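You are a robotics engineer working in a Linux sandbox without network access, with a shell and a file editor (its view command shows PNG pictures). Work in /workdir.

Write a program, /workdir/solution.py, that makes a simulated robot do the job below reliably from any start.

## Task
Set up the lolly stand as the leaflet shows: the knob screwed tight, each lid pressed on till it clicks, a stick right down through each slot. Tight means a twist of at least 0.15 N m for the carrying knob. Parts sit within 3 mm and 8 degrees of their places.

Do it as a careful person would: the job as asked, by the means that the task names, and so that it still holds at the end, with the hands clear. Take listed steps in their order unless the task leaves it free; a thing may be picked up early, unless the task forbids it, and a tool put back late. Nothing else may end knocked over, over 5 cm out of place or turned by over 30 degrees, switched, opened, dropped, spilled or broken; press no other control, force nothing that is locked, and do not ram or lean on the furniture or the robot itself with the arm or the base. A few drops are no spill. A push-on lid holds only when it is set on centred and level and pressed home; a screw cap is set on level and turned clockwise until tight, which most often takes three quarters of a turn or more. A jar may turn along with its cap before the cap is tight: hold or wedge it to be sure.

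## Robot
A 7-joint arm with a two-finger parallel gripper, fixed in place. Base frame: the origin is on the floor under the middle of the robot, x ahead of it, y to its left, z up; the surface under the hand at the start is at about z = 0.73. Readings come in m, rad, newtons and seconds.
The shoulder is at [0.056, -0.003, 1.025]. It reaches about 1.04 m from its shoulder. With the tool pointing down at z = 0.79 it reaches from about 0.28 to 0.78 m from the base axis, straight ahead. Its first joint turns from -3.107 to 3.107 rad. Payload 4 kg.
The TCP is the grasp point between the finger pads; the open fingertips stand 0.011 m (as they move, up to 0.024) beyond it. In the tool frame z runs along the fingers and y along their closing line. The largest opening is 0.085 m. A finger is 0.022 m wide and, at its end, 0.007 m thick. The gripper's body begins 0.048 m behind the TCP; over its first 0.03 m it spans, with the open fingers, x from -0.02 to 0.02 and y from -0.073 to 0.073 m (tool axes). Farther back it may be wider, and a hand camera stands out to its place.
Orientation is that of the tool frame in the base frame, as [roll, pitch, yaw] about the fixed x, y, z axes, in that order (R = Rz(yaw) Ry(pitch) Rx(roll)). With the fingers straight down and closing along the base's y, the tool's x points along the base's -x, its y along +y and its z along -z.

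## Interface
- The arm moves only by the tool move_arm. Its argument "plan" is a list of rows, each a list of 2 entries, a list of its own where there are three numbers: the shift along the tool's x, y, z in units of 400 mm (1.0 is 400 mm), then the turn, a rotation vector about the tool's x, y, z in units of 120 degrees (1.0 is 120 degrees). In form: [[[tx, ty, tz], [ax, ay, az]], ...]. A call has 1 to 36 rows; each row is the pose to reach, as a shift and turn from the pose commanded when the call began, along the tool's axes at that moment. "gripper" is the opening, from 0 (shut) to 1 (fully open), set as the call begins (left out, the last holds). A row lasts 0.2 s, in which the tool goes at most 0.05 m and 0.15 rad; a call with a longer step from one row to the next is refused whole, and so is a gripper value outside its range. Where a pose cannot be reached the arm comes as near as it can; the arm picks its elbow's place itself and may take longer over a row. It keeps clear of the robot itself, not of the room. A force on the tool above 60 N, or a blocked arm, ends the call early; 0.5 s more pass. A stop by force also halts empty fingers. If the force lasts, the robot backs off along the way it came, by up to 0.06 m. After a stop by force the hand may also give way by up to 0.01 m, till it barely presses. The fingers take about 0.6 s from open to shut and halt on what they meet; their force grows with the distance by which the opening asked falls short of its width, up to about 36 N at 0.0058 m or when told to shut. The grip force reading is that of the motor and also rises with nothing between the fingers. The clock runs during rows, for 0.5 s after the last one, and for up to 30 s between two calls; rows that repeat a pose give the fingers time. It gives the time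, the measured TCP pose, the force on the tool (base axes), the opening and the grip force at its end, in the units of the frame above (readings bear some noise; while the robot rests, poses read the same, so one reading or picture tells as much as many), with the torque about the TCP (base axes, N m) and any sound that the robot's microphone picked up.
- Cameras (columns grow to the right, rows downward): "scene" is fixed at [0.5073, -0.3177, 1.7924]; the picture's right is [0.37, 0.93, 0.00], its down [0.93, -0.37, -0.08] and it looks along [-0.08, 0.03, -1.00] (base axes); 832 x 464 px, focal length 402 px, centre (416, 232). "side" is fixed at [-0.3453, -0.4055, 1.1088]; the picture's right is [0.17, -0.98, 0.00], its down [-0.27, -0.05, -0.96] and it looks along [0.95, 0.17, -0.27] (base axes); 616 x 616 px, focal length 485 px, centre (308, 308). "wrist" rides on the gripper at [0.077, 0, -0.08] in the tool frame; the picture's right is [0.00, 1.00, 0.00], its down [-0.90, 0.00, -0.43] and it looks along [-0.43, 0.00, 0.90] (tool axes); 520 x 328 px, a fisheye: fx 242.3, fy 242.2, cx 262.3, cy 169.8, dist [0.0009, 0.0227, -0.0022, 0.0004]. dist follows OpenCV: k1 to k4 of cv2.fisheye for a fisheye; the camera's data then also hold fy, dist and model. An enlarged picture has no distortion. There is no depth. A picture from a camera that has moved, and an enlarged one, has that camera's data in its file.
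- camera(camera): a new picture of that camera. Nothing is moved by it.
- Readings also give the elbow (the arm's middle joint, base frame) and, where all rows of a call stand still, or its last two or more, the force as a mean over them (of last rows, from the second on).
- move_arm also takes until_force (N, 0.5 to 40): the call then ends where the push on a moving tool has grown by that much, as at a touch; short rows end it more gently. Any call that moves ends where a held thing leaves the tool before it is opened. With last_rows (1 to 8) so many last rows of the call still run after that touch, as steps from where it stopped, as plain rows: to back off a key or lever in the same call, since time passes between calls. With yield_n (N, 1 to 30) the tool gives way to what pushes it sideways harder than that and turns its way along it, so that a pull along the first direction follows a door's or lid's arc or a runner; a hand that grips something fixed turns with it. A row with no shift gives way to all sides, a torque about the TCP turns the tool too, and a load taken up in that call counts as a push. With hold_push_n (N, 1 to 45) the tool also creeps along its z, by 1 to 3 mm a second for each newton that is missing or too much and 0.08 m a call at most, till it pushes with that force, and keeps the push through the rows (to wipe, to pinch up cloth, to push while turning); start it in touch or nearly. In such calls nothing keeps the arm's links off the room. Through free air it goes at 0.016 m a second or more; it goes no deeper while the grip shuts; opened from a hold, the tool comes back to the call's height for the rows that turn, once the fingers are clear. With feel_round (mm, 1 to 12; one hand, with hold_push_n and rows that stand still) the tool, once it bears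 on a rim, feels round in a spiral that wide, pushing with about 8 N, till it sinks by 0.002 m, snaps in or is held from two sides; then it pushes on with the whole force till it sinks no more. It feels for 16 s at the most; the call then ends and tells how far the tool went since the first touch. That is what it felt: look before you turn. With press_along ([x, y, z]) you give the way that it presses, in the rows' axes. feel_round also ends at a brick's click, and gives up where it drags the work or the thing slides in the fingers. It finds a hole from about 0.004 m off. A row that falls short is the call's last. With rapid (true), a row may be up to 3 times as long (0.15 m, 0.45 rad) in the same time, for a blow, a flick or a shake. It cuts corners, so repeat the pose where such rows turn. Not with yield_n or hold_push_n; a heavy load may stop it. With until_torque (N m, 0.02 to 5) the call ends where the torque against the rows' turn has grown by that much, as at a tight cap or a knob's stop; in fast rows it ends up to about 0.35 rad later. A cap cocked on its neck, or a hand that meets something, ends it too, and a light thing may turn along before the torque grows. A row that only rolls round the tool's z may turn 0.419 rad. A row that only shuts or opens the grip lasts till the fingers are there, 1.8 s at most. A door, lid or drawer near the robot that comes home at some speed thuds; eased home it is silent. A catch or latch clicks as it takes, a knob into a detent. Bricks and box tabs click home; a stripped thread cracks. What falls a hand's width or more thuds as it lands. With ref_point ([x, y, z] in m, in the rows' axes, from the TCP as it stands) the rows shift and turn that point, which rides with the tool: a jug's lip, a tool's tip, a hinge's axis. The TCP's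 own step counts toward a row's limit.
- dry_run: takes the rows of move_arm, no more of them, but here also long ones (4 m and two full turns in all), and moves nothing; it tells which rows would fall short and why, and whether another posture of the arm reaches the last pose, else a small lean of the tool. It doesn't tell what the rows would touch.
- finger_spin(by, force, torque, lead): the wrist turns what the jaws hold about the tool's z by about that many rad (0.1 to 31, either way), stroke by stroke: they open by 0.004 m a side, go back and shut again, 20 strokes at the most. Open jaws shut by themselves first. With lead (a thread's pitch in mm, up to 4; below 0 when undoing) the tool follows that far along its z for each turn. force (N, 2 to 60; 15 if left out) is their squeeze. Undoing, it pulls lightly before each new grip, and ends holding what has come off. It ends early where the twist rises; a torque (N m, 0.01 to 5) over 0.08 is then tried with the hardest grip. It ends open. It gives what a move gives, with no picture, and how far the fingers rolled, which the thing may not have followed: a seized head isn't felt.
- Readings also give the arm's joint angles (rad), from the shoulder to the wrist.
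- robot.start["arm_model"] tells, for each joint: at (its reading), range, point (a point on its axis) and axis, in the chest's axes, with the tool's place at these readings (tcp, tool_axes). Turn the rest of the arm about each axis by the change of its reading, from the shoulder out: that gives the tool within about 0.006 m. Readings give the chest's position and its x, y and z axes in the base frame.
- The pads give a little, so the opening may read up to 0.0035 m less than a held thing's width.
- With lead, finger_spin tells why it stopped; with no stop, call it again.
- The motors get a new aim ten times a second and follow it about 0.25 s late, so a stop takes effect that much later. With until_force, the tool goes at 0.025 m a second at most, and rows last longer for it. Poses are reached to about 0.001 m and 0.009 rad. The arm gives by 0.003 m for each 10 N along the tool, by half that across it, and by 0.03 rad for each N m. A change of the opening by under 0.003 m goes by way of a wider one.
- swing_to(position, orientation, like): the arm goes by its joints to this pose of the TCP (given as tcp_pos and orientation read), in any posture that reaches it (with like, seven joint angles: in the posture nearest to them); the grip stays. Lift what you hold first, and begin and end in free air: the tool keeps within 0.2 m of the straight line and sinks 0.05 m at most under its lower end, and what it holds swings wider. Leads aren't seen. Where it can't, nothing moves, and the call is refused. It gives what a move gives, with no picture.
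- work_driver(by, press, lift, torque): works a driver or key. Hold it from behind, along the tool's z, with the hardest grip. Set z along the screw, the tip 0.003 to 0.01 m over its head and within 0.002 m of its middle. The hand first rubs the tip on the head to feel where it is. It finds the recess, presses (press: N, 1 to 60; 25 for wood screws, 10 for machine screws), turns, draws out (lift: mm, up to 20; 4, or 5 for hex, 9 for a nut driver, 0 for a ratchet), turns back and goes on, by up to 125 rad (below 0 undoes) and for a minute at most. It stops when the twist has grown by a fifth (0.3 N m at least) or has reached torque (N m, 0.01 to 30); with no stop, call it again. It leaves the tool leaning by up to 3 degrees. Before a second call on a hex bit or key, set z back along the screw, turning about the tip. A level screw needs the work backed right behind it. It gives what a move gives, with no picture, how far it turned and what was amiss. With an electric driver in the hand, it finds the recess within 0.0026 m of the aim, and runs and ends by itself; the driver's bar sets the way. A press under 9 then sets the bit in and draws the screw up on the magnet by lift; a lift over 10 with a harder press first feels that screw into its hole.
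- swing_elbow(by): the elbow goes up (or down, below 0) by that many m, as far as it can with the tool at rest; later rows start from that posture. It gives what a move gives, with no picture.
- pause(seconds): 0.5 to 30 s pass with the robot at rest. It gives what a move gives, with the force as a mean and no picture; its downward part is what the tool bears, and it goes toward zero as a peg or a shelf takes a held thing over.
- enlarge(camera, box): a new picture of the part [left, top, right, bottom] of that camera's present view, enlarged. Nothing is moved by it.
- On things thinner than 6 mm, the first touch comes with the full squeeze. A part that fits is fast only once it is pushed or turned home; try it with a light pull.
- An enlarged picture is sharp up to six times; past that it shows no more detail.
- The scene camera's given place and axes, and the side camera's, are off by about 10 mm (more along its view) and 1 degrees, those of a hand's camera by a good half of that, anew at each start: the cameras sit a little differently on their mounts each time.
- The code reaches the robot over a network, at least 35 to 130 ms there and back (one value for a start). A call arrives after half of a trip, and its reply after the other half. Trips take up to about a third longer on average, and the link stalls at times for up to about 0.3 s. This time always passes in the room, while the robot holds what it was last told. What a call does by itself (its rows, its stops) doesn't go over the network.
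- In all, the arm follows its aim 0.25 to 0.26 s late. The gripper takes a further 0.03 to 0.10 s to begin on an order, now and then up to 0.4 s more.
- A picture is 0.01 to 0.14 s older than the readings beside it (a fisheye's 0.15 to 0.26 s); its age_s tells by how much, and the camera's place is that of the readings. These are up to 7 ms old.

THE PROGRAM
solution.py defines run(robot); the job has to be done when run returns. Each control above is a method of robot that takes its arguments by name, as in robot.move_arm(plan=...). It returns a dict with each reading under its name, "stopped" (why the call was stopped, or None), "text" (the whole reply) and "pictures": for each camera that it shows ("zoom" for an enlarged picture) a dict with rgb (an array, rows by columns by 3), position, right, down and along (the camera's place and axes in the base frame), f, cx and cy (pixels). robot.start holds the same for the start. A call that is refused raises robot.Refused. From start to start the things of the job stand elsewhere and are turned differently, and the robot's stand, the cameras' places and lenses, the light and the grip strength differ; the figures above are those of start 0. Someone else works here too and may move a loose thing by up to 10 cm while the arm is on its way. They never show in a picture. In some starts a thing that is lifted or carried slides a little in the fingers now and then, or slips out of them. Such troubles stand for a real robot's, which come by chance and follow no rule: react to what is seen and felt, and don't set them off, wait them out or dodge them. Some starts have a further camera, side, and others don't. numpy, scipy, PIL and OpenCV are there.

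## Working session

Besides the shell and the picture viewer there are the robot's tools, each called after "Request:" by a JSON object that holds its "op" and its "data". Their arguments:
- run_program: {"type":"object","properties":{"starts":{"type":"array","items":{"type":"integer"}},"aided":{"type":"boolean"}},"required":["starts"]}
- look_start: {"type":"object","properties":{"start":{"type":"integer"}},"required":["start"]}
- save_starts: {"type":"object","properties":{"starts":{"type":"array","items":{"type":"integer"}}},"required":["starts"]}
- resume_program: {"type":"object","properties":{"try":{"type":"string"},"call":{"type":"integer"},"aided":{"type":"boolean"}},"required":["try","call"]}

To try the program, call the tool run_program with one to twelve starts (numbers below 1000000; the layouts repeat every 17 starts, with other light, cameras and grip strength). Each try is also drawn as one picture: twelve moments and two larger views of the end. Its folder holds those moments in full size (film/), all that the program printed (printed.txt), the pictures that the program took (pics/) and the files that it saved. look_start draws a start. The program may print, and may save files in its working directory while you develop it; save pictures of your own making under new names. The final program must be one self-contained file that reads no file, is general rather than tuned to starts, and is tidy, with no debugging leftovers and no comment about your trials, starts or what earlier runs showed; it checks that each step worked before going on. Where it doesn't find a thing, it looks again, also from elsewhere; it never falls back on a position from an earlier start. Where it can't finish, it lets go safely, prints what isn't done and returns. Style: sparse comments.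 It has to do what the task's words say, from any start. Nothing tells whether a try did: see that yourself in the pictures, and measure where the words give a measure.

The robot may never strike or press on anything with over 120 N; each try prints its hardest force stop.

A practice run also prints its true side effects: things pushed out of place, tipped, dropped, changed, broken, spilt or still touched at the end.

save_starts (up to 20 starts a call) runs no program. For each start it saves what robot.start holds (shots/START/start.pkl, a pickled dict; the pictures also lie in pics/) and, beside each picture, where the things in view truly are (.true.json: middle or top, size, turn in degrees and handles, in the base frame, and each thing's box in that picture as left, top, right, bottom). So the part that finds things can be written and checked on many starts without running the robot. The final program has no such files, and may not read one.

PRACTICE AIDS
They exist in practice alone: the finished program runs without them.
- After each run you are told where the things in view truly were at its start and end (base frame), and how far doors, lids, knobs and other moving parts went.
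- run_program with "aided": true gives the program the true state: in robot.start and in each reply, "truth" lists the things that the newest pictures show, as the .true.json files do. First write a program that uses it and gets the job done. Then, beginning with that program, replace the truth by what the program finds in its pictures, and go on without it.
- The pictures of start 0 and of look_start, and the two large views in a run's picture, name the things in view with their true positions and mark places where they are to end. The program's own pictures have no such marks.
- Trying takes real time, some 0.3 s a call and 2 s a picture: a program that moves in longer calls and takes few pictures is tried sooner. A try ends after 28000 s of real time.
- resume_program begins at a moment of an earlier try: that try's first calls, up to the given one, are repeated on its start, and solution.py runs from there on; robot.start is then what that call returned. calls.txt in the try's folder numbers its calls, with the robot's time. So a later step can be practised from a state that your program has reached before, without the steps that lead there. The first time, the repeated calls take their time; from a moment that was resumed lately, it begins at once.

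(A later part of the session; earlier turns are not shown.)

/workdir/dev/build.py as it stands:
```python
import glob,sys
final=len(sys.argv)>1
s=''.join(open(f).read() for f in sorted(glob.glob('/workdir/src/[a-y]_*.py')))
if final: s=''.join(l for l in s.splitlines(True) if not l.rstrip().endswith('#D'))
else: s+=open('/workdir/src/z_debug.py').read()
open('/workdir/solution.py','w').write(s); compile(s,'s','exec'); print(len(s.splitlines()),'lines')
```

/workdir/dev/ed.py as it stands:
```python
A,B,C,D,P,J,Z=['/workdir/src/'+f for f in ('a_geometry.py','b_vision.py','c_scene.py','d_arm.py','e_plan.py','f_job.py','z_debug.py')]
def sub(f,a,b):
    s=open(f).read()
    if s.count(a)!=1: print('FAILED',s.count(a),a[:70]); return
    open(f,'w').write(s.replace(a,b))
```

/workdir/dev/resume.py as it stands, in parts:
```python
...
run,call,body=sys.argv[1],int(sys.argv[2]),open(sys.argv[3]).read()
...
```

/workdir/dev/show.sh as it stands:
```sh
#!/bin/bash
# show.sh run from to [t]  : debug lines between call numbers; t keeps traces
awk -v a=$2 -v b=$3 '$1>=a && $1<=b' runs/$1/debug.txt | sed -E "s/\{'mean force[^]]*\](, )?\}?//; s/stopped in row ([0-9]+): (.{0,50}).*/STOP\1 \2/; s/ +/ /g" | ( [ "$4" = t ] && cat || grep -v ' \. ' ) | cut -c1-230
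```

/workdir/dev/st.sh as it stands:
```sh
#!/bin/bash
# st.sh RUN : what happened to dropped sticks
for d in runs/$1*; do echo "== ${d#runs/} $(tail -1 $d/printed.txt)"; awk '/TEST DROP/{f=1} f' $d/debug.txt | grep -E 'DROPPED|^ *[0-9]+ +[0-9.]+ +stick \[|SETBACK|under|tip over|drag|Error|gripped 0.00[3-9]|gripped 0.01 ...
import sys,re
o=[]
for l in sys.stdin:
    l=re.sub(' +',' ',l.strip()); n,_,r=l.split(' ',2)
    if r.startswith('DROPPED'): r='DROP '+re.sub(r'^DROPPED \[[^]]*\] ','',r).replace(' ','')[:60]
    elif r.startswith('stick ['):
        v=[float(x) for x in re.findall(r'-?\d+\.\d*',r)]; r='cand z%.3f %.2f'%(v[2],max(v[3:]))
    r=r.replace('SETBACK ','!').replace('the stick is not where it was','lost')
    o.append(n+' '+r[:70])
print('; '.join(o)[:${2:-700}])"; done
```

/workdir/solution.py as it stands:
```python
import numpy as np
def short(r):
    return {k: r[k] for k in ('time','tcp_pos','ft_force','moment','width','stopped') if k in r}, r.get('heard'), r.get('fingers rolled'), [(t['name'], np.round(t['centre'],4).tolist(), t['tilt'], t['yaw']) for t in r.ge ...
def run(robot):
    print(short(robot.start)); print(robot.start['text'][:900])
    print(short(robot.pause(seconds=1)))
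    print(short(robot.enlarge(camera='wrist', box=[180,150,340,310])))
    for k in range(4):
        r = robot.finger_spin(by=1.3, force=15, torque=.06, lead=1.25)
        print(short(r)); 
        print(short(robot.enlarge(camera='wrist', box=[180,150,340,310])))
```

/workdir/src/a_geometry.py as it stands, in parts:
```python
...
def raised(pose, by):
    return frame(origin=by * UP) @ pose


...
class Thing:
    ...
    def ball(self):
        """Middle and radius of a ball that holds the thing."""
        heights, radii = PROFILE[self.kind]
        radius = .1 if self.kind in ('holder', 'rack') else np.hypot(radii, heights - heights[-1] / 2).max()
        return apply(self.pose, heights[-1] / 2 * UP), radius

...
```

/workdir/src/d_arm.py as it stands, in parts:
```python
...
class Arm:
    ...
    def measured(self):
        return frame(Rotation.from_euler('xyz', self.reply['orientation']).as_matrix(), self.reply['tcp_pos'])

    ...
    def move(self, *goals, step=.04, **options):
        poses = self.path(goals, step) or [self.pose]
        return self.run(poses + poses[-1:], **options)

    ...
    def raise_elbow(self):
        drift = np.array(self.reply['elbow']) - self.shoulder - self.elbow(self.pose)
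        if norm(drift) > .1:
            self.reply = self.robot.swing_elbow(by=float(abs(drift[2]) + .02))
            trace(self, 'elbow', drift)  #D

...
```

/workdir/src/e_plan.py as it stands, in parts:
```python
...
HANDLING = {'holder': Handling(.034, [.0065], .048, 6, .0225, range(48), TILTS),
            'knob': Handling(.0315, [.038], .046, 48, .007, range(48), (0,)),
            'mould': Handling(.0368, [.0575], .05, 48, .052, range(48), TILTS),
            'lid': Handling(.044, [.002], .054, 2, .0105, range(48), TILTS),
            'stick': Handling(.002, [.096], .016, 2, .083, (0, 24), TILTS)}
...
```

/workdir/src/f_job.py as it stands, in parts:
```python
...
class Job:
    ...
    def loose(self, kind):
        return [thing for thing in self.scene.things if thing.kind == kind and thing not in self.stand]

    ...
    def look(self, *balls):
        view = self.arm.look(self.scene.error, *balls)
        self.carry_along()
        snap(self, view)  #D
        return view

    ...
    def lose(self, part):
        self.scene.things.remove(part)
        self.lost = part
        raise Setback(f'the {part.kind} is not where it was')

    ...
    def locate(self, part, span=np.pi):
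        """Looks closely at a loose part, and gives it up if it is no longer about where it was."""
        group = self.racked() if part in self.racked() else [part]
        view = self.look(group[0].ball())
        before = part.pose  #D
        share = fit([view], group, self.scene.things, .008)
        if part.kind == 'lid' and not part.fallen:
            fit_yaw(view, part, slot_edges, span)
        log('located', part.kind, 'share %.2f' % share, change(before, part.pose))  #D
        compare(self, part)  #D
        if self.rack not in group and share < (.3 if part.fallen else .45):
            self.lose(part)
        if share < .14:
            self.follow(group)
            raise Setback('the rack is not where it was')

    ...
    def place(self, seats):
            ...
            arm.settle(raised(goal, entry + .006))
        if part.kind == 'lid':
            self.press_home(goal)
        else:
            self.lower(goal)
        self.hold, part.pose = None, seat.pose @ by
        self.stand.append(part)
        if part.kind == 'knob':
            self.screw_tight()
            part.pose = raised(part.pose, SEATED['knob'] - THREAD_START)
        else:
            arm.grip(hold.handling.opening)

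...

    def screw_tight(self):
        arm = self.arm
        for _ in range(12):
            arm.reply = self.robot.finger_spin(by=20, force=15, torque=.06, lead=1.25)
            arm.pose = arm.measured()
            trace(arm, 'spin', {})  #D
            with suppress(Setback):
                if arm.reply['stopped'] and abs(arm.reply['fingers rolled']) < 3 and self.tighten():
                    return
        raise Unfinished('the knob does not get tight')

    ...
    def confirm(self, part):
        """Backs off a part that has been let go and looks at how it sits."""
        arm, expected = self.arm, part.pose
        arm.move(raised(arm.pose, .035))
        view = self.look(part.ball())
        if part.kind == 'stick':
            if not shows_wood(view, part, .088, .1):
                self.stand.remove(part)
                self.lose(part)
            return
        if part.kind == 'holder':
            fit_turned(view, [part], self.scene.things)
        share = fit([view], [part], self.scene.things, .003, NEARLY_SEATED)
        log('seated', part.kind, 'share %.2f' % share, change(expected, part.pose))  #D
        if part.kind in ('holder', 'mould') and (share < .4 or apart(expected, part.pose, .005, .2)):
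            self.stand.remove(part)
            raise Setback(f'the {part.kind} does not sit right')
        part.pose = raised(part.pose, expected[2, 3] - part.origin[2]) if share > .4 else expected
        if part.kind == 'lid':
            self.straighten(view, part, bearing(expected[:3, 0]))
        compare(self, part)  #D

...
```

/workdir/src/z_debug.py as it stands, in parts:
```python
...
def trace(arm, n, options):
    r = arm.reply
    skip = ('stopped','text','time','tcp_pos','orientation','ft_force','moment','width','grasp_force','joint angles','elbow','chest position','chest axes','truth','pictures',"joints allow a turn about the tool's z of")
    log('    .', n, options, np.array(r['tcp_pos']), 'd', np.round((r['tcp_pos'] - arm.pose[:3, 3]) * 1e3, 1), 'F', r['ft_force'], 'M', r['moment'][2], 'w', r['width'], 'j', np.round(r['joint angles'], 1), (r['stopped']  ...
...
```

```bash
cd /workdir && cat runs/042_start44/printed.txt | cut -c1-700 | head -20; ls runs/042_start44/pics
```

```text
({'time': 102.1, 'tcp_pos': [0.6678, 0.0276, 0.876], 'ft_force': [0.4, 0.0, -10.1], 'moment': [-0.01, 0.04, 0.04], 'width': 0.0316, 'stopped': "stopped in row 5: the force on the tool changed by as much as was asked; the commanded pose now lies on the row's line, as far along as the tool got"}, None, None, [('lolly stand base', [0.666, 0.027, 0.777], 0, -164.0), ('ring holder', [0.666, 0.027, 0.798], 0, -104.0), ('carrying knob', [0.666, 0.027, 0.846], 0, 98.0)])
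time: 102.1
tcp_pos: [0.6678, 0.0276, 0.876]
orientation: [3.133, 0.0, 0.019]
ft_force: [0.4, 0.0, -10.1]
moment: [-0.01, 0.04, 0.04]
width: 0.0316
grasp_force: 29.8
joint angles: [0.302, 0.89, 0.564, 1.115, -0.443, 1.25, 0.244]
elbow: [0.3749, 0.091, 1.2836]
joints allow a turn about the tool's z of: [3.665, -3.491]
chest position: [0.0002, 0.0001, 1.0248]
chest axes: [[1.0, 0.0, -0.0002], [0.0, 1.0, 0.0], [0.0002, 0.0, 1.0]]
stopped in row 5: the force on the tool changed by as much as was asked; the commanded pose now lies on the row's line, as far along as the tool got
({'time': 103.7, 'tcp_pos': [0.669, 0.0278, 0.8814], 'ft_force': [-0.7, -0.6, -0.2], 'moment': [-0.01, 0.01, -0.01], 'width': 0.0316, 'stopped': None}, None, None, [('lolly stand base', [0.667, 0.027, 0.777], 0, -164.0), ('ring holder', [0.666, 0.028, 0.798], 0, -104.0), ('carrying knob', [0.667, 0.028, 0.851], 0, 98.0)])
({'stopped': None}, None, None, [('lolly stand base', [0.667, 0.027, 0.777], 0, -164.0), ('ring holder', [0.666, 0.028, 0.798], 0, -104.0), ('carrying knob', [0.667, 0.028, 0.851], 0, 98.0)])
({'time': 110.7, 'tcp_pos': [0.668, 0.0283, 0.8818], 'ft_force': [-0.3, -0.1, -0.4], 'moment': [-0.01, 0.02, 0.01], 'width': 0.0471, 'stopped': None}, None, 1.292, [('lolly stand base', [0.667, 0.027, 0.777], 0, -164.0), ('ring holder', [0.666, 0.028, 0.798], 0, -104.0), ('carrying knob', [0.667, 0.027, 0.845], 0, 23.0)])
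({'stopped': None}, None, None, [('lolly stand base', [0.667, 0.027, 0.777], 0, -164.0), ('ring holder', [0.666, 0.028, 0.798], 0, -104.0), ('carrying knob', [0.667, 0.027, 0.845], 0, 23.0)])
({'time': 117.6, 'tcp_pos': [0.6671, 0.0276, 0.8817], 'ft_force': [0.7, 0.3, 0.2], 'moment': [0.02, 0.01, 0.0], 'width': 0.0478, 'stopped': None}, None, 1.292, [('lolly stand base', [0.667, 0.028, 0.777], 0, -164.0), ('ring holder', [0.667, 0.028, 0.798], 0, -104.0), ('carrying knob', [0.667, 0.028, 0.845], 0, -51.0)])
({'stopped': None}, None, None, [('lolly stand base', [0.667, 0.028, 0.777], 0, -164.0), ('ring holder', [0.667, 0.028, 0.798], 0, -104.0), ('carrying knob', [0.667, 0.028, 0.845], 0, -51.0)])
071_zoom.json
071_zoom.png
074_zoom.json
074_zoom.png
077_zoom.json
077_zoom.png
080_zoom.json
080_zoom.png
083_zoom.json
083_zoom.png
```

```bash
cd /workdir && cat > /tmp/e.py <<'E'
exec(open('dev/ed.py').read())
sub(J, '''            self.screw_tight()
''', '''            self.screw_tight(part)
''')
sub(J, '''    def screw_tight(self):
        arm = self.arm
        for _ in range(12):
            arm.reply = self.robot.finger_spin(by=20, force=15, torque=.06, lead=1.25)
            arm.pose = arm.measured()
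            trace(arm, 'spin', {})  #D
''', '''    def screw_tight(self, knob):
        """Bears lightly on the knob, so that its thread takes before the fingers open, and spins it down."""
        arm = self.arm
        arm.run([arm.pose] * 8, np.inf, hold_push_n=3)
        for _ in range(12):
            arm.reply = self.robot.finger_spin(by=20, force=15, torque=.06, lead=1.25)
            arm.pose = arm.measured()
            trace(arm, 'spin', {})  #D
            if arm.width < HANDLING['knob'].width - .008:
                self.lose(knob)
''')
sub(J, '''        self.scene.things.remove(part)
        self.lost = part
''', '''        self.scene.things.remove(part)
        self.lost, self.stand = part, [thing for thing in self.stand if thing is not part]
''')
sub(J, '''                self.stand.remove(part)
                self.lose(part)
''', '''                self.lose(part)
''')
sub(D, "by=float(abs(drift[2]) + .02))", "by=float(min(abs(drift[2]) + .02, .4)))")
E
python /tmp/e.py; cat > /tmp/body.py <<'E'
def body(job):
    knob = job.loose('knob')[0]; job.stand.append(knob)
    job.screw_tight(knob)
    job.arm.move(raised(job.arm.pose, .035)); job.look(knob.ball())
E
python dev/resume.py 041_start44 54 /tmp/body.py; dev/st.sh 041 2>&1 | grep -A14 -E 'start4[16]' | cut -c1-220 | head -60
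```

```text
1849 lines
== 041_start41 Not fitted: 2 x stick.
363 DROP [([0.714,-0.043,0.765],90)]; 371 !lost; 385 cand z0.793 0.67; 387 !lost; 395 cand z0.776 0.29; 395 cand z0.748 0.38; 395 cand z0.778 0.17; 397 cand z0.774 0.32; 397 cand z0.755 0.41; 397 cand z0.756 0.36; 399 ca
== 041_start42 The lolly stand is set up.
341 DROP [([0.616,-0.039,0.731],90)]; 349 !lost; 357 cand z0.731 1.00; 364 gripped 0.01
== 041_start44 Not fitted: 6 x mould, 6 x lid, 6 x stick.

== 041_start46 Not fitted: 1 x stick.
303 DROP [([0.475,-0.545,0.731],90)]; 324 !the stick has not gone down into its seat; 336 !the stick has not gone down into its seat; 348 !the stick has not gone down into its seat; 363 !lost; 371 cand z0.733 0.97; 378 g
== 041_start47 The lolly stand is set up.
291 DROP [([0.704,0.201,0.754],66)]; 299 !lost; 307 cand z0.756 0.86; 313 gripped 0.01
== 041_start48 Not fitted: 1 x stick.
374 DROP [([0.688,0.094,0.792],90)]; 382 !lost; 390 cand z0.791 0.81
== 041_start50 The lolly stand is set up.
328 DROP []; 335 gripped 0.0034; 347 !the stick has not gone down into its seat; 359 !the stick has not gone down into its seat; 371 !the stick has not gone down into its seat; 401 !lost; 409 cand z0.732 0.98; 415 grippe
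```

Request:
{"op": "resume_program", "data": {"try": "041_start44", "call": 54, "aided": true}}

```text
start 44: the program ran to its end; ended at 325 s after 22 calls; force stops 0; side effects: none; picture: runs/043_start44/film.png
truly, at the start (base frame, m): lolly stand base middle [0.667, 0.025, 0.777], turned -164.0 degrees; ring holder middle [0.725, 0.25, 0.741], turned -60.0 degrees; lolly mould middle [0.594, -0.204, 0.767], turned 119.0 degrees; lolly stick middle [0.717, -0.191, 0.795], turned -6.0 degrees; lolly mould middle [0.397, -0.265, 0.767], turned -4.0 degrees; lolly stick middle [0.713, -0.222, 0.795], turned -6.0 degrees; lolly mould middle [0.576, -0.286, 0.767], turned 49.0 degrees; lolly stick middle [0.71, -0.256, 0.795], turned -6.0 degrees; lolly mould middle [0.413, 0.01, 0.767], turned 48.0 degrees; lolly stick middle [0.706, -0.286, 0.795], turned -6.0 degrees; lolly mould middle [0.424, -0.132, 0.767], turned 66.0 degrees; lolly stick middle [0.703, -0.32, 0.795], turned -6.0 degrees; lolly mould middle [0.501, -0.123, 0.767], turned -101.0 degrees; lolly stick middle [0.699, -0.35, 0.795], turned -6.0 degrees; carrying knob middle [0.503, 0.102, 0.759], turned 111.0 degrees; mould lid middle [0.372, 0.236, 0.741], turned 109.0 degrees
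truly, at the end (base frame, m): lolly stand base middle [0.666, 0.029, 0.777], turned -166.0 degrees; ring holder middle [0.666, 0.029, 0.798], turned -106.0 degrees; lolly mould middle [0.594, -0.204, 0.767], turned 119.0 degrees; lolly stick middle [0.717, -0.191, 0.795], turned -6.0 degrees; lolly mould middle [0.397, -0.265, 0.767], turned -4.0 degrees; lolly stick middle [0.713, -0.222, 0.795], turned -6.0 degrees; lolly mould middle [0.576, -0.286, 0.767], turned 49.0 degrees; lolly stick middle [0.71, -0.256, 0.795], turned -6.0 degrees; lolly mould middle [0.413, 0.01, 0.767], turned 48.0 degrees; lolly stick middle [0.706, -0.286, 0.795], turned -6.0 degrees; lolly mould middle [0.424, -0.132, 0.767], turned 66.0 degrees; lolly stick middle [0.703, -0.32, 0.795], turned -6.0 degrees; lolly mould middle [0.501, -0.123, 0.767], turned -101.0 degrees; lolly stick middle [0.699, -0.35, 0.795], turned -6.0 degrees; carrying knob middle [0.666, 0.029, 0.838], turned 81.0 degrees; mould lid middle [0.372, 0.236, 0.741], turned 109.0 degrees
```

```bash
cd /workdir && dev/show.sh 043_start44 0 30 t | cut -c1-250; echo; dev/show.sh 041_start46 296 480 | grep -v 'vs truth' | cut -c1-170 | head -120
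```

```text
 1 104.3 . 8 {'hold_push_n': 3} [0.6687 0.0277 0.876 ] d [0.9 0.1 0. ] F [-1.8, -0.4, 3.2] M -0.01 w 0.0316 j [ 0.3 0.9 0.6 1.1 -0.4 1.2 0.2] 
 2 169.7 . spin {} [0.6663 0.0283 0.8733] d [0. 0. 0.] F [-1.3, 0.5, 0.9] M -0.02 w 0.0473 j [ 0.4 0.9 0.8 1.1 -0.6 1.3 -3. ] 'fingers rolled': 15.882, 'strokes': 6}
 3 229.9 . spin {} [0.667 0.0279 0.8729] d [0. 0. 0.] F [-0.2, 0.1, -0.7] M 0.02 w 0.0464 j [ 0.4 0.9 0.7 1.1 -0.6 1.3 -2.8] 'fingers rolled': 12.392, 'strokes': 5}
 4 285.5 . spin {} [0.6658 0.0278 0.8715] d [0. 0. 0.] F [0.1, 0.6, 1.5] M 0.02 w 0.0478 j [ 0.3 0.9 0.5 1.1 -0.4 1.2 -1.9] the twist at the wrist rose to the torque asked for 'fingers rolled': 8.744, 'strokes': 5}
 5 296.9 . spin {} [0.6658 0.0278 0.8717] d [0. 0. 0.] F [0.3, 0.7, 0.0] M -0.03 w 0.0478 j [ 0.3 0.9 0.5 1.1 -0.4 1.2 -2. ] the twist at the wrist rose to the torque asked for 'fingers rolled': 0.017, 'strokes': 2}
 6 302.1 . 23 {'gripper': 0.5411764705882353} [0.6652 0.0278 0.872 ] d [-0.6 0. 0.3] F [-0.4, 0.7, 0.5] M 0.04 w 0.0459 j [-0. 0.9 -0.2 1.1 0.1 1.2 0.4] 
 7 303.8 . 4 {'gripper': 0.0} [0.6652 0.0278 0.872 ] d [-0.6 0. 0.3] F [-0.4, 0.1, 0.8] M 0.0 w 0.0318 j [-0. 0.9 -0.2 1.1 0.1 1.2 0.4] 
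 8 305.0 . 3 {'hold_push_n': 8} [0.6652 0.0278 0.872 ] d [-0.6 0. 0.3] F [-2.4, -0.1, 9.0] M -0.02 w 0.0318 j [-0. 0.9 -0.2 1.1 0.1 1.2 0.4] 
 9 308.7 . 12 {'hold_push_n': 8, 'until_torque': 0.15} [0.6651 0.0279 0.872 ] d [-0.7 0.1 0.3] F [0.5, 0.7, 0.6] M -0.09 w 0.0318 j [-0. 0.9 -0.1 1.1 0.1 1.2 0.3] STOP8 the torque grew by the amount asked; the commanded
 10 309.9 . 3 {'hold_push_n': 8} [0.6651 0.0278 0.872 ] d [-0. -0.1 -0. ] F [-2.6, -0.3, 8.5] M 0.0 w 0.0318 j [-0. 0.9 -0.1 1.1 0.1 1.2 0.3] 
 11 312.1 . 12 {'hold_push_n': 8, 'until_torque': 0.2} [0.6651 0.0279 0.8721] d [-0. -0. 0.1] F [0.3, 0.5, 0.1] M -0.01 w 0.0318 j [-0. 0.9 -0.1 1.1 0.1 1.2 0.3] STOP5 the torque grew by the amount asked; the commanded
 12 313.3 . 3 {'hold_push_n': 8} [0.6651 0.0279 0.8721] d [-0. -0. 0.] F [-2.4, -0.4, 9.5] M 0.02 w 0.0318 j [-0. 0.9 -0.1 1.1 0.1 1.2 0.3] 
 13 315.4 . 12 {'hold_push_n': 8, 'until_torque': 0.24} [0.665 0.028 0.8721] d [-0.1 0.1 0. ] F [0.3, 0.2, 1.8] M -0.01 w 0.0318 j [-0. 0.8 -0.1 1.1 0.1 1.2 0.3] STOP4 the torque grew by the amount asked; the commanded
 14 316.6 . 3 {'hold_push_n': 8} [0.665 0.028 0.8721] d [0. 0. 0.] F [-2.9, 0.1, 9.2] M 0.0 w 0.0318 j [-0. 0.8 -0.1 1.1 0.1 1.2 0.3] 
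 15 317.7 . 12 {'hold_push_n': 8, 'until_torque': 0.24} [0.665 0.028 0.8721] d [0. 0. 0.] F [0.0, -0.2, -0.1] M -0.16 w 0.0318 j [-0. 0.8 -0.1 1.1 0.1 1.2 0.2] STOP3 the torque grew by the amount asked; the commanded
 16 318.9 . 3 {'hold_push_n': 8} [0.665 0.0279 0.8721] d [ 0. -0.1 0. ] F [-2.7, -0.7, 9.3] M -0.09 w 0.0318 j [-0. 0.8 -0.1 1.1 0.1 1.2 0.2] 
 17 320.1 . 12 {'hold_push_n': 8, 'until_torque': 0.28} [0.665 0.028 0.8721] d [0. 0. 0.] F [0.5, 0.7, 0.1] M -0.11 w 0.0318 j [-0. 0.8 -0.1 1.1 0.1 1.2 0.2] STOP3 the torque grew by the amount asked; the commanded
 18 321.3 . 3 {'hold_push_n': 8} [0.665 0.028 0.8721] d [ 0. -0. 0.] F [-3.3, -0.4, 9.0] M -0.08 w 0.0318 j [-0. 0.8 -0.1 1.1 0.1 1.2 0.2] 
 19 322.4 . 12 {'hold_push_n': 8, 'until_torque': 0.28} [0.6649 0.028 0.8721] d [-0.1 -0. 0. ] F [-0.4, 0.8, 1.0] M -0.24 w 0.0318 j [-0. 0.8 -0.1 1.1 0.1 1.2 0.2] STOP3 the torque grew by the amount asked; the commanded
 19 322.4 borne 0.24
 20 324.0 . 4 {'gripper': 0.5411764705882353} [0.6649 0.028 0.8721] d [-0. -0. 0.] F [-0.5, -0.3, -0.4] M 0.02 w 0.0462 j [-0. 0.8 -0.1 1.1 0.1 1.2 0.2] 
 21 325.1 . 3 {} [0.6651 0.0286 0.9062] d [ 0.2 0.6 -0.9] F [0.3, 0.1, 0.7] M -0.02 w 0.0462 j [-0. 0.8 -0.1 1.1 0.1 1.2 0.2] 
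 22 325.1 cpu 0.9118

298 743.1 located stick share 0.21 shift [ 0.4 0. -0. ] turn [0. 0. 0.]
299 745.3 gripped 0.0018
299 745.3 seat costs [ -9.7418 -10.6531 -10.9551 -9.9395 -10.4132 -11.1624]
299 745.3 TEST DROP stick 0.1159
303 750.6 DROPPED [ 0.3361 -0.6671 0.7391] [([0.475, -0.545, 0.731], 90)]
303 750.6 SETBACK the stick has slipped out
304 751.9 grip stick [ 0.4244 -0.5337 0.7391] style [0.096 0.25 ] heading -0.5848 cost -10.3429
306 754.5 located stick share 0.27 shift [-8.4 7.7 -0. ] turn [-0. 0. 0.3]
306 754.5 grip stick [ 0.416 -0.526 0.7391] style [0.096 0.25 ] heading -0.5799 cost -10.3424
308 756.9 located stick share 0.25 shift [-1.6 0.4 -0. ] turn [ 0. -0. 1.]
311 760.2 located stick share 0.23 shift [-0.8 0.2 -0. ] turn [ 0. -0. 0.7]
312 762.3 gripped 0.0021
312 762.3 seat costs [ -9.7352 -10.6231 -10.9752 -9.9328 -10.4066 -11.1782]
315 766.4 stand share 0.57 shift [ 0.2 -0.3 0. ] turn [-0. 0. -0.4]
315 766.4 host lid share 0.82 shift [-0. 0.2 0. ] turn [ 0. 0. -0.]
320 775.5 touch True [ 0.7857 1.0695 74.7865]
322 780.6 touch True [ 0.1857 -1.0305 74.3865]
324 785.8 touch True [-0.1143 0.2695 73.7865]
324 785.8 SETBACK the stick has not gone down into its seat
325 787.4 seat costs [ -9.7368 -10.6323 -10.9775 -9.9404 -10.4044 -11.1811]
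327 789.2 stand share 0.51 shift [-0.6 0.1 0. ] turn [-0. 0. 0.]
327 789.2 host lid share 0.78 shift [-0.3 0.8 0. ] turn [ 0. 0. -0.]
332 798.4 touch True [-0.206 1.7801 81.8861]
334 803.8 touch True [ 0.094 0.0801 73.9861]
336 809.0 touch True [ 0.194 -0.4199 73.1861]
336 809.0 SETBACK the stick has not gone down into its seat
337 810.6 seat costs [ -9.7298 -10.6242 -10.9748 -9.9326 -10.3978 -11.1752]
339 812.4 stand share 0.56 shift [-0.1 -0. 0. ] turn [-0. -0. -0.1]
339 812.4 host lid share 0.78 shift [-0.2 0.3 0. ] turn [ 0. 0. -0.]
344 821.6 touch True [ 0.0939 1.0924 72.9854]
346 826.7 touch True [-0.0061 -1.2076 72.6854]
348 831.9 touch True [ 1.5939 0.0924 72.2854]
348 831.9 SETBACK the stick has not gone down into its seat
354 843.9 grip stick [ 0.3301 -0.6619 0.7391] style [0.096 0.25 ] heading -0.5496 cost -10.3228
356 846.3 located stick share 0.16 shift [ 7.9 -3.5 -0. ] turn [-0. 0. -1.]
356 846.3 grip stick [ 0.3379 -0.6654 0.7391] style [0.096 0.25 ] heading -0.5669 cost -10.3248
358 848.9 located stick share 0.22 shift [-0.1 -0.1 0. ] turn [-0. 0. -0.6]
361 852.1 located stick share 0.26 shift [-0.4 0.1 0. ] turn [-0. 0. -0.3]
362 854.1 gripped 0.0
363 855.7 SETBACK the stick is not where it was
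371 866.3 fallen stick 0.7928 0.0
371 866.3 stick [ 0.4748 -0.5451 0.7333] [0.95 0.97 0.95 0.95 0.97 0.96 0.96 0.96 0.96 0.96 0.95 0.97 0.97 0.34]
371 866.3 grip stick [ 0.4281 -0.5777 0.7321] style [0.103 0.37 ] heading 2.1813 cost inf
371 866.3 grip stick [ 0.4281 -0.5777 0.7321] style [ 0.085 -1.42 ] heading -2.5311 cost 2.8426
374 881.2 located stick share 1.00 shift [-0.4 -0.2 0. ] turn [ 0. -0. -0.2]
377 884.5 located stick share 1.00 shift [ 0.1 -0.2 0. ] turn [ 0. -0. 0.]
378 886.3 gripped 0.0098
378 886.3 seat costs [1.0997 1.0603 1.0992 1.2001 1.0896 1.0531 1.0888 1.1928 1.0976 1.0587 1.096 1.197 1.1966 1.0883 1.0825 1.0875 1.1931]
384 900.5 grip stick [ 0.5062 -0.1117 0.7321] style [0.103 1.12 ] heading -0.2455 cost 5.2072
386 904.8 located stick share 1.00 shift [ 4.3 12.3 0. ] turn [-0. -0. -3.1]
386 904.8 grip stick [ 0.5105 -0.0995 0.7321] style [0.103 1.12 ] heading -0.3003 cost 5.2118
388 907.2 located stick share 1.00 shift [0.1 0. 0. ] turn [ 0. 0. -0.]
391 910.4 located stick share 0.98 shift [0.2 0.1 0. ] turn [0. 0. 0.]
392 912.2 gripped 0.0102
392 912.2 seat costs [3.3148 inf inf inf inf 5.3621]
396 921.2 wood 0.006 1.0
396 921.2 stand share 0.59 shift [ 0.5 -0.6 -0. ] turn [0. 0. 0.1]
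396 921.2 host lid share 0.52 shift [-0.2 -0. 0. ] turn [ 0. -0. -0.]
401 934.1 touch True [ 0.5821 -0.4846 -1.1803]
404 936.9 wood 0.088 1.0
404 936.9 grip stick [ 0.4255 -0.5318 0.7391] style [0.096 0.25 ] heading -0.5827 cost -10.3406
407 944.6 located stick share 0.29 shift [-10.9 7.1 0. ] turn [-0. 0. 1.1]
407 944.6 grip stick [ 0.4147 -0.5247 0.7391] style [0.096 0.25 ] heading -0.5634 cost -10.3392
409 947.0 located stick share 0.25 shift [-0. 0.1 -0. ] turn [ 0. -0. 0.2]
412 950.2 located stick share 0.22 shift [-0.4 -0.4 -0. ] turn [ 0. -0. 0.1]
413 952.2 gripped 0.0
414 953.8 SETBACK the stick is not where it was
422 964.2 fallen stick 0.7177 0.036
422 964.2 stick [ 0.4191 -0.5763 0.7629] [0.29 0.41 0.48 0.48 0.48 0.48 0.48 0.48 0.42 0.36 0.4 0.26 0.25 0.46]
422 964.2 fallen stick 0.4977 0.018
422 964.2 stick [ 0.3755 -0.6428 0.7636] [0.41 0.38 0.36 0.51 0.45 0.43 0.44 0.48 0.49 0.48 0.43 0.3 0.33 0.45]
422 964.2 fallen stick 0.4068 0.0
424 974.6 fallen stick 0.7207 0.036
424 974.6 stick [ 0.4215 -0.5788 0.7598] [0.24 0.46 0.46 0.43 0.44 0.46 0.45 0.47 0.47 0.47 0.35 0.3 0.25 0.47]
424 974.6 fallen stick 0.4912 0.018
424 974.6 stick [ 0.3754 -0.6429 0.7633] [0.29 0.31 0.37 0.51 0.51 0.49 0.49 0.48 0.49 0.49 0.46 0.3 0.3 0.47]
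424 974.6 fallen stick 0.4259 0.018
426 986.5 fallen stick 0.7031 0.018
426 986.5 stick [ 0.419 -0.5761 0.7622] [0.24 0.33 0.45 0.47 0.48 0.49 0.49 0.49 0.49 0.49 0.49 0.4 0.32 0.47]
426 986.5 fallen stick 0.4996 0.018
426 986.5 stick [ 0.3903 -0.62 0.7626] [0.27 0.33 0.34 0.45 0.47 0.48 0.48 0.49 0.5 0.45 0.41 0.36 0.33 0.45]
426 986.5 fallen stick 0.4077 0.0
428 999.4 fallen stick 0.7246 0.036
428 999.4 stick [ 0.419 -0.5762 0.7624] [0.37 0.35 0.49 0.49 0.51 0.51 0.5 0.5 0.49 0.49 0.25 0.35 0.28 0.48]
428 999.4 fallen stick 0.5319 0.0
428 999.4 stick [ 0.8903 -0.4473 0.7313] [0.9 0.9 0.83 0.85 0.7 0.7 0.64 0.4 0.4 0.4 0.33 0.31 0.3 0.63]
428 999.4 grip stick [ 0.9347 -0.4424 0.7321] style [0.103 0.37 ] heading -1.4614 cost inf
428 999.4 grip stick [ 0.9347 -0.4424 0.7321] style [0.103 0.37 ] heading -1.4614 cost inf
428 999.4 grip stick [ 0.3973 -0.5522 0.7391] style [0.096 0.25 ] heading -0.5586 cost -10.3365
430 1016.4 located stick share 0.26 shift [-0.5 0.2 -0. ] turn [ 0. -0. 0.1]
433 1019.6 located stick share 0.31 shift [-0.5 0.3 -0. ] turn [0. 0. 0.2]
434 1021.5 gripped 0.0019
434 1021.5 seat costs [-10.6677 -10.9911 -9.9512 -10.4182 -11.177 ]
437 1025.8 stand share 0.55 shift [-0.2 0.2 0. ] turn [-0. 0. 0.]
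437 1025.8 host lid share 0.82 shift [-0.1 0.4 0. ] turn [ 0. 0. -0.]
442 1034.9 touch True [-1.1004 -0.1692 74.23 ]
444 1040.1 touch True [ 0.8996 -0.4692 74.23 ]
446 1045.2 touch True [-0.6004 0.3308 73.23 ]
446 1045.2 SETBACK the stick has not gone down into its seat
447 1046.9 seat costs [-10.6636 -10.9897 -9.9473 -10.4149 -11.1744]
449 1048.7 stand share 0.56 shift [ 0. -0.3 0. ] turn [-0. -0. -0.1]
449 1048.7 host lid share 0.80 shift [-0. 0.2 0. ] turn [ 0. 0. -0.]
454 1058.2 touch True [ 0.4019 0.2191 73.2294]
456 1063.5 touch True [ 0.3019 -0.4809 72.5294]
458 1068.6 touch True [ 0.3019 -0.4809 71.7294]
458 1068.6 SETBACK the stick has not gone down into its seat
459 1070.2 seat costs [-10.6667 -10.9906 -9.95 -10.4159 -11.175 ]
461 1072.0 stand share 0.59 shift [ 0.1 -0.1 0. ] turn [ 0. -0. -0.1]
461 1072.0 host lid share 0.73 shift [ 0. -0.3 0. ] turn [ 0. 0. -0.]
466 1081.5 touch True [ 0.3709 -1.3184 71.7287]
468 1086.7 touch True [-0.5291 1.3816 70.9287]
470 1092.0 touch True [ 0.8709 0.7816 70.5287]
470 1092.0 SETBACK the stick has not gone down into its seat
476 1102.6 grip stick [ 0.9347 -0.4424 0.7321] style [0.103 0.37 ] heading -1.4614 cost inf
476 1102.6 grip stick [ 0.9347 -0.4424 0.7321] style [0.103 0.37 ] heading -1.4614 cost inf
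476 1102.6 grip stick [ 0.3459 -0.6333 0.7391] style [0.096 0.25 ] heading -0.5524 cost -10.3281
478 1108.0 located stick share 0.22 shift [ 7.5 -4.2 -0. ] turn [ 0. 0. -1.4]
478 1108.0 grip stick [ 0.3534 -0.6375 0.7391] style [0.096 0.25 ] heading -0.5768 cost -10.3304
480 1110.4 located stick share 0.30 shift [ 1.6 -1.4 -0. ] turn [-0. 0. 0.2]
```

```bash
cd /workdir && cat src/b_vision.py; ls dev
```

```text
# ---------------------------------------------------------------- pictures

class View:
    """A picture and its camera. `error` is the mounting error that all wrist views share."""

    def __init__(self, picture, error, width=.085):
        axes = np.array([picture[key] for key in ('right', 'down', 'along')]).T
        self.given = frame(Rotation.from_matrix(axes).as_matrix(), picture['position'])
        self.tool = self.given @ inv(MOUNT)
        self.error, self.width = error, width
        self.focal = np.array([picture['f'], picture.get('fy', picture['f'])])
        self.centre = np.array([picture['cx'], picture['cy']]) - .5
        self.dist = picture.get('dist')
        self.raw = picture['rgb']  #D
        self.rgb = cv2.GaussianBlur(picture['rgb'].astype(np.float32), (0, 0), .8)
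        self.size = np.array(self.rgb.shape[1::-1])
        r, g, b = self.rgb.transpose(2, 0, 1)
        light = (r + g + b) / 3
        self.channels = np.array([light, light, g - (r + b) / 2, r - g, g - b])

    @property
    def pose(self):
        return self.given @ twist(self.error)

    @property
    def eye(self):
        return self.pose[:3, 3]

    def project(self, points):
        local = apply(inv(self.pose), points)
        if self.dist is None:
            return self.centre + self.focal * local[..., :2] / np.maximum(local[..., 2:], 1e-4)
        angle = np.arctan2(norm(local[..., :2]), local[..., 2])
        angle = angle * np.polyval([*self.dist[::-1], 1], np.minimum(angle, 1.3) ** 2)
        return self.centre + self.focal * unit(local[..., :2]) * angle[..., None]

    def covers(self, pixels):
        inside = ((pixels > 3) & (pixels < self.size - 4)).all(-1)
        return inside if self.dist is None else inside & (norm(pixels - self.centre) < 1.08 * self.focal[0])

    def behind_hand(self, points, margin=.0005):
        start, end = apply(inv(self.tool), self.eye), apply(inv(self.tool), points)
        boxes = hand_boxes(self.width)[:9] + np.array([-margin, margin])[:, None]
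        shares = (boxes[None] - start) / (end - start + 1e-9)[:, None, None]
        enter, leave = shares.min(2).max(-1), shares.max(2).min(-1)
        return ((enter < leave) & (enter > 0) & (enter < 1)).any(1)

    def colour(self, channel):
        """Where the picture has a part's colour, whatever the light and the camera's cast."""
        logs = np.log(self.rgb + 8)
        tints = (logs - logs.mean(2, keepdims=True)).reshape(-1, 3)
        bright = self.channels[LIGHT].ravel() > np.median(self.channels[LIGHT])
        r, g, b = (logs - np.median(tints[bright], 0)).transpose(2, 0, 1)
        mask = {GREEN: (g - r > .1) & (g - b > .3), PINK: (r - g > .25) & (b - g > -.06),
                WOOD: (r - g > .1) & (g - b > .17) & (r - b > .4), PALE_WOOD: (r > g) & (g - b > .13)}[channel]
        return mask.astype(np.float32)

    def sample(self, image, points):
        """An image's values at a grid of points; NaN where the view does not show them."""
        shown = np.ones(image.shape, np.uint8)
        for low, high in hand_boxes(self.width)[:9] if self.dist is not None else []:
            corners = self.project(apply(self.tool, np.array(list(product(*zip(low - .002, high + .002))))))
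            cv2.fillConvexPoly(shown, cv2.convexHull(corners.astype(np.int32)), 0)
        pixels = self.project(points).astype(np.float32)
        values = cv2.remap(np.where(shown, image, np.nan).astype(np.float32), pixels, None, cv2.INTER_LINEAR)
        return np.where(self.covers(pixels), values, np.nan)


class Edges:
    """The strength of a picture's edges across a thing's visible model edges, within a span."""

    def __init__(self, view, thing, others, span, model=None):
        eye = view.eye
        rows = (model or partial(edge_model, thing.kind))(apply(inv(thing.pose), eye))
        points = apply(thing.pose, rows[:, :3])
        ways, out = unit(eye - points), rows[:, 6:9] @ thing.pose[:3, :3].T
        across = unit(np.cross(rows[:, 3:6] @ thing.pose[:3, :3].T, ways))
        across *= np.sign((across * out).sum(1))[:, None]
        points = points + across * rows[:, 10:]
        channel, beside = rows[:, 9].astype(int), points + across * .0006
        hidden = ~view.covers(view.project(points)) | view.behind_hand(beside)
        if model is None:
            behind = thing.blocks(beside, -ways, 1.) & (channel >= GREEN)
            hidden |= behind | thing.blocks(beside + ways * .002, ways, 1.) & (channel != LIGHT)
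        for other in others:
            if other is not thing:
                hidden |= other.blocks(beside, ways, 1.)
        self.points, self.across, channel = points[~hidden], across[~hidden], channel[~hidden]
        self.step = norm(thing.ball()[0] - eye) / view.focal[0]
        self.half = max(int(span / self.step), 3)
        offsets = np.arange(-self.half - 1, self.half + 2) * self.step
        u, v = np.moveaxis(view.project(self.points[:, None] + self.across[:, None] * offsets[:, None]), -1, 0)
        values, light = (map_coordinates(view.channels, [u * 0 + which, v, u], order=1, mode='nearest')
                         for which in (channel[:, None], LIGHT))
        drop = (values[:, :-2] - values[:, 2:]) / (light.mean(1, keepdims=True) + 20)
        self.strength = np.where(channel[:, None] == PLAIN, abs(drop), drop)

    def support(self, shifts):
        """How well the edges would fit, for each shift of the thing."""
        index = np.rint(shifts @ self.across.T / self.step).astype(int) + self.half
        padded = np.pad(np.tanh(np.maximum(self.strength, 0) / .08), ((0, 0), (1, 1)))
        return padded[np.arange(len(padded)), np.clip(index + 1, 0, 2 * self.half + 2)].sum(1)

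    def offsets(self):
        """For each point the distance to the picture's edge, and whether there is one."""
        nearness = np.exp(-.5 * np.linspace(-1, 1, 2 * self.half + 1) ** 2)
        index = np.clip((self.strength * nearness).argmax(1), 1, 2 * self.half - 1)
        before, peak, after = (self.strength[np.arange(len(index)), index + k] for k in (-1, 0, 1))
        fraction = np.clip((after - before) / np.maximum(2 * (2 * peak - before - after), 1e-6), -1, 1)
        return (index - self.half + fraction) * self.step, (peak > .025) & (peak >= before) & (peak >= after)

    def equations(self, about):
        """Weighted rows that tie a small twist of the thing, in the frame `about`, to its edges."""
        offsets, found = self.offsets()
        noise = max(self.step, .0004)
        weight = found / noise / np.sqrt(1 + (offsets / noise) ** 2)
        points, across = apply(inv(about), self.points), self.across @ about[:3, :3]
        return np.c_[across, np.cross(points, across)] * weight[:, None], offsets * weight

    def agreeing(self):
        offsets, found = self.offsets()
        return found & (abs(offsets) < max(self.step, .0006))


STANDING = np.array([.02, .02, 1e-5, 1e-5, 1e-5, .1])
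ANY_WAY = np.array([.02, .02, .01, .2, .2, .1])


def solve(rows, wanted):
    return np.linalg.lstsq(np.vstack(rows), np.concatenate(wanted), rcond=None)[0]


def fit(views, group, others, search=.004, slack=STANDING, about=None, model=None):
    """Moves a rigid group of things onto its edges in the views. Returns the share that agrees.

    `slack` is how far each part of the twist may be expected to go, in the frame `about`."""
    about = frame(origin=group[0].ball()[0]) if about is None else about
    starts = [thing.pose for thing in group]

    def edges_at(six, span):
        for thing, start in zip(group, starts):
            thing.pose = about @ twist(six) @ inv(about) @ start
        return [Edges(view, thing, others, span, model) for view in views for thing in group]

    six = np.zeros(6)
    edges = edges_at(six, search * 1.5)
    steps = np.arange(-search, search, max(min(e.step for e in edges), search / 25))
    shifts = np.zeros((len(steps) ** 2, 3))
    shifts[:, np.argsort(slack[:3])[1:]] = list(product(steps, steps))
    six[:3] = shifts[sum(e.support(shifts @ about[:3, :3].T) for e in edges).argmax()]
    for span in np.minimum((.003, .002, .0015, .0012, .001), search):
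        rows, wanted = zip(*(e.equations(about @ twist(six)) for e in edges_at(six, span)))
        six += solve([*rows, np.diag(1 / slack)], [*wanted, -six / slack])
    agreeing = np.concatenate([e.agreeing() for e in edges_at(six, .0015)])
    return agreeing.sum() / max(len(agreeing), 25)


def fit_turned(view, group, others):
    """Fits a standing group that may have been turned about its first thing. Returns whether it fits."""
    axis, starts = upright(group[0].origin), [thing.pose for thing in group]
    trials = [(.35, starts)]
    for yaw in sorted(np.linspace(-.49, .49, 15), key=abs):
        for thing, start in zip(group, starts):
            thing.pose = axis @ spun(yaw) @ inv(axis) @ start
        share = [fit([view], group, others, search) for search in (.008, .003)][-1]
        trials.append((share, [thing.pose for thing in group]))
        if share > .65:
            break
    poses = max(trials, key=lambda trial: trial[0])[1]
    log('stand shares', np.round([trial[0] for trial in trials], 2))  #D
    for thing, pose in zip(group, poses):
        thing.pose = pose
    return poses is not starts


def fit_yaw(view, thing, model, span):
    """Turns a thing about its own axis, within a span, to where the edges of `model` fit best."""
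    def support(pose):
        steps = np.linspace(-.0008, .0008, 7)
        edges = Edges(view, Thing(thing.kind, pose), [], .0015, model)
        return edges.support(lattice(steps, steps).reshape(-1, 3) @ pose[:3, :3].T).max() / max(len(edges.points), 1)

    poses = [thing.pose @ spun(yaw) for yaw in np.arange(-span / 2, span / 2, .04)]
    copy = Thing(thing.kind, max(poses, key=support))
    fit([view], [copy], [], .001, STANDING, copy.pose, model)
    thing.pose = frame(copy.pose[:3, :3], thing.origin)


def shows_wood(view, stick, low, high):
    """Whether the view has wood where the stick should be, between two heights over its foot."""
    shaft = lattice(np.linspace(-.003, .003, 5), np.linspace(low, high, 9))[..., [0, 2, 1]]
    wood, steps = view.colour(PALE_WOOD), np.linspace(-.002, .002, 9)
    shares = [np.nan_to_num(view.sample(wood, apply(stick.pose, shaft + (0, step, 0)))).mean() for step in steps]
    log('wood', low, max(shares))  #D
    return max(shares) > .6


class Ground:
    """A square of the table, as a grid onto which views are laid flat."""

    def __init__(self, centre, z, half=.55, cell=.0025):
        steps = np.arange(-half, half, cell)
        self.cell = cell
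        self.points = lattice(steps, steps) + [*centre[:2], z]

    def lay(self, view, image, height=0.):
        return view.sample(image, self.points + height * UP)

    def slopes(self, view, height=0.):
        """The view's brightness gradient on the grid, squashed to a length under one."""
        light = self.lay(view, np.log(view.channels[LIGHT] + 8), height)
        slope = np.stack(np.gradient(light), -1)
        return slope / (norm(slope) + .04)[..., None]

    def disc(self, radius):
        size = int(radius / self.cell + 1)
        return (np.hypot(*np.mgrid[-size:size + 1, -size:size + 1]) * self.cell <= radius).astype(np.float32)

    def match(self, image, shape, yaws):
        """The pose at which `shape`, a test on level points, correlates best with the image."""
        size = int(.11 / self.cell)
        steps = np.arange(-size, size + 1) * self.cell
        # A faint chequer keeps the correlation defined where the image is blank.
        image = (np.nan_to_num(image) + .01 * (np.indices(image.shape).sum(0) % 2)).astype(np.float32)
        offsets, best = lattice(steps, steps), (-1, None)
        for yaw in yaws:
            pattern = cv2.GaussianBlur(shape(offsets @ turn(yaw * UP)).astype(np.float32), (0, 0), .8)
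            scores = cv2.matchTemplate(image, pattern, cv2.TM_CCOEFF_NORMED)
            i, j = np.unravel_index(scores.argmax(), scores.shape)
            if scores[i, j] > best[0]:
                best = (scores[i, j], upright(self.points[i + size, j + size], yaw))
        return best

    def line(self, slopes, length, angles):
        """The straight edge of that length that brightens most toward one of the angles."""
        grid, best = lattice(np.arange(.1, .55, self.cell), np.arange(-.55, .55, .005)), (-1, None)
        for angle in angles:
            points = apply(upright(self.points.mean((0, 1)), angle), grid)
            cells = ((points - self.points[0, 0]) / self.cell)[..., 1::-1].astype(np.float32)
            local = cv2.remap((slopes @ turn(angle * UP)[:2, :2]).astype(np.float32), cells, None, cv2.INTER_LINEAR)
            across = local[..., 0] - abs(local[..., 1])
            scores = cv2.blur(across, (int(length / .005), 1), borderType=cv2.BORDER_CONSTANT)
            if scores.max() > best[0]:
                best = (scores.max(), upright(points.reshape(-1, 3)[scores.argmax()], angle))
        return best

    def peaks(self, scores, least):
        tops = (scores == maximum_filter(scores, 9)) & (scores > least)
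        return self.points[tops][np.argsort(-scores[tops])]


def mean_of(layers, doubt=0.):
    """The mean over the layers that have a value; `doubt` counts against thin evidence."""
    return np.nansum(layers, 0) / np.maximum(np.isfinite(layers).sum(0) + doubt, 1e-6)
b_carry.py
b_carry2.py
b_carry3.py
b_carry4.py
b_drag.py
b_pinch.py
b_swing.py
build.py
cal9.pkl
ed.py
ev.sh
fs.py
fs2.py
fs3.py
fs4.py
fs_cases.pkl
fs_cases.py
fs_found.pkl
geo.pkl
geo0.py
hand0.py
hooks_shift.py
lib0.py
lib1.py
lint.py
mkscenes.py
mock.py
mock2.py
mont.py
off.py
post.py
resume.py
room0.py
scenes.pkl
show.sh
src_017
src_022
src_025
st.sh
stickhand.pkl
stickhand.py
sw.py
t1.py
t10.py
t11.py
t12.py
t13.py
t14.py
t15.py
t16.py
t17.py
t18.py
t19.py
t2.py
t20.py
t21.py
t22.py
t3.py
t4.py
t5.py
t6.py
t7.py
t8.py
t9.py
t_follow.py
t_hold.py
t_seat.py
t_tip.py
v26.py
v73.py
```

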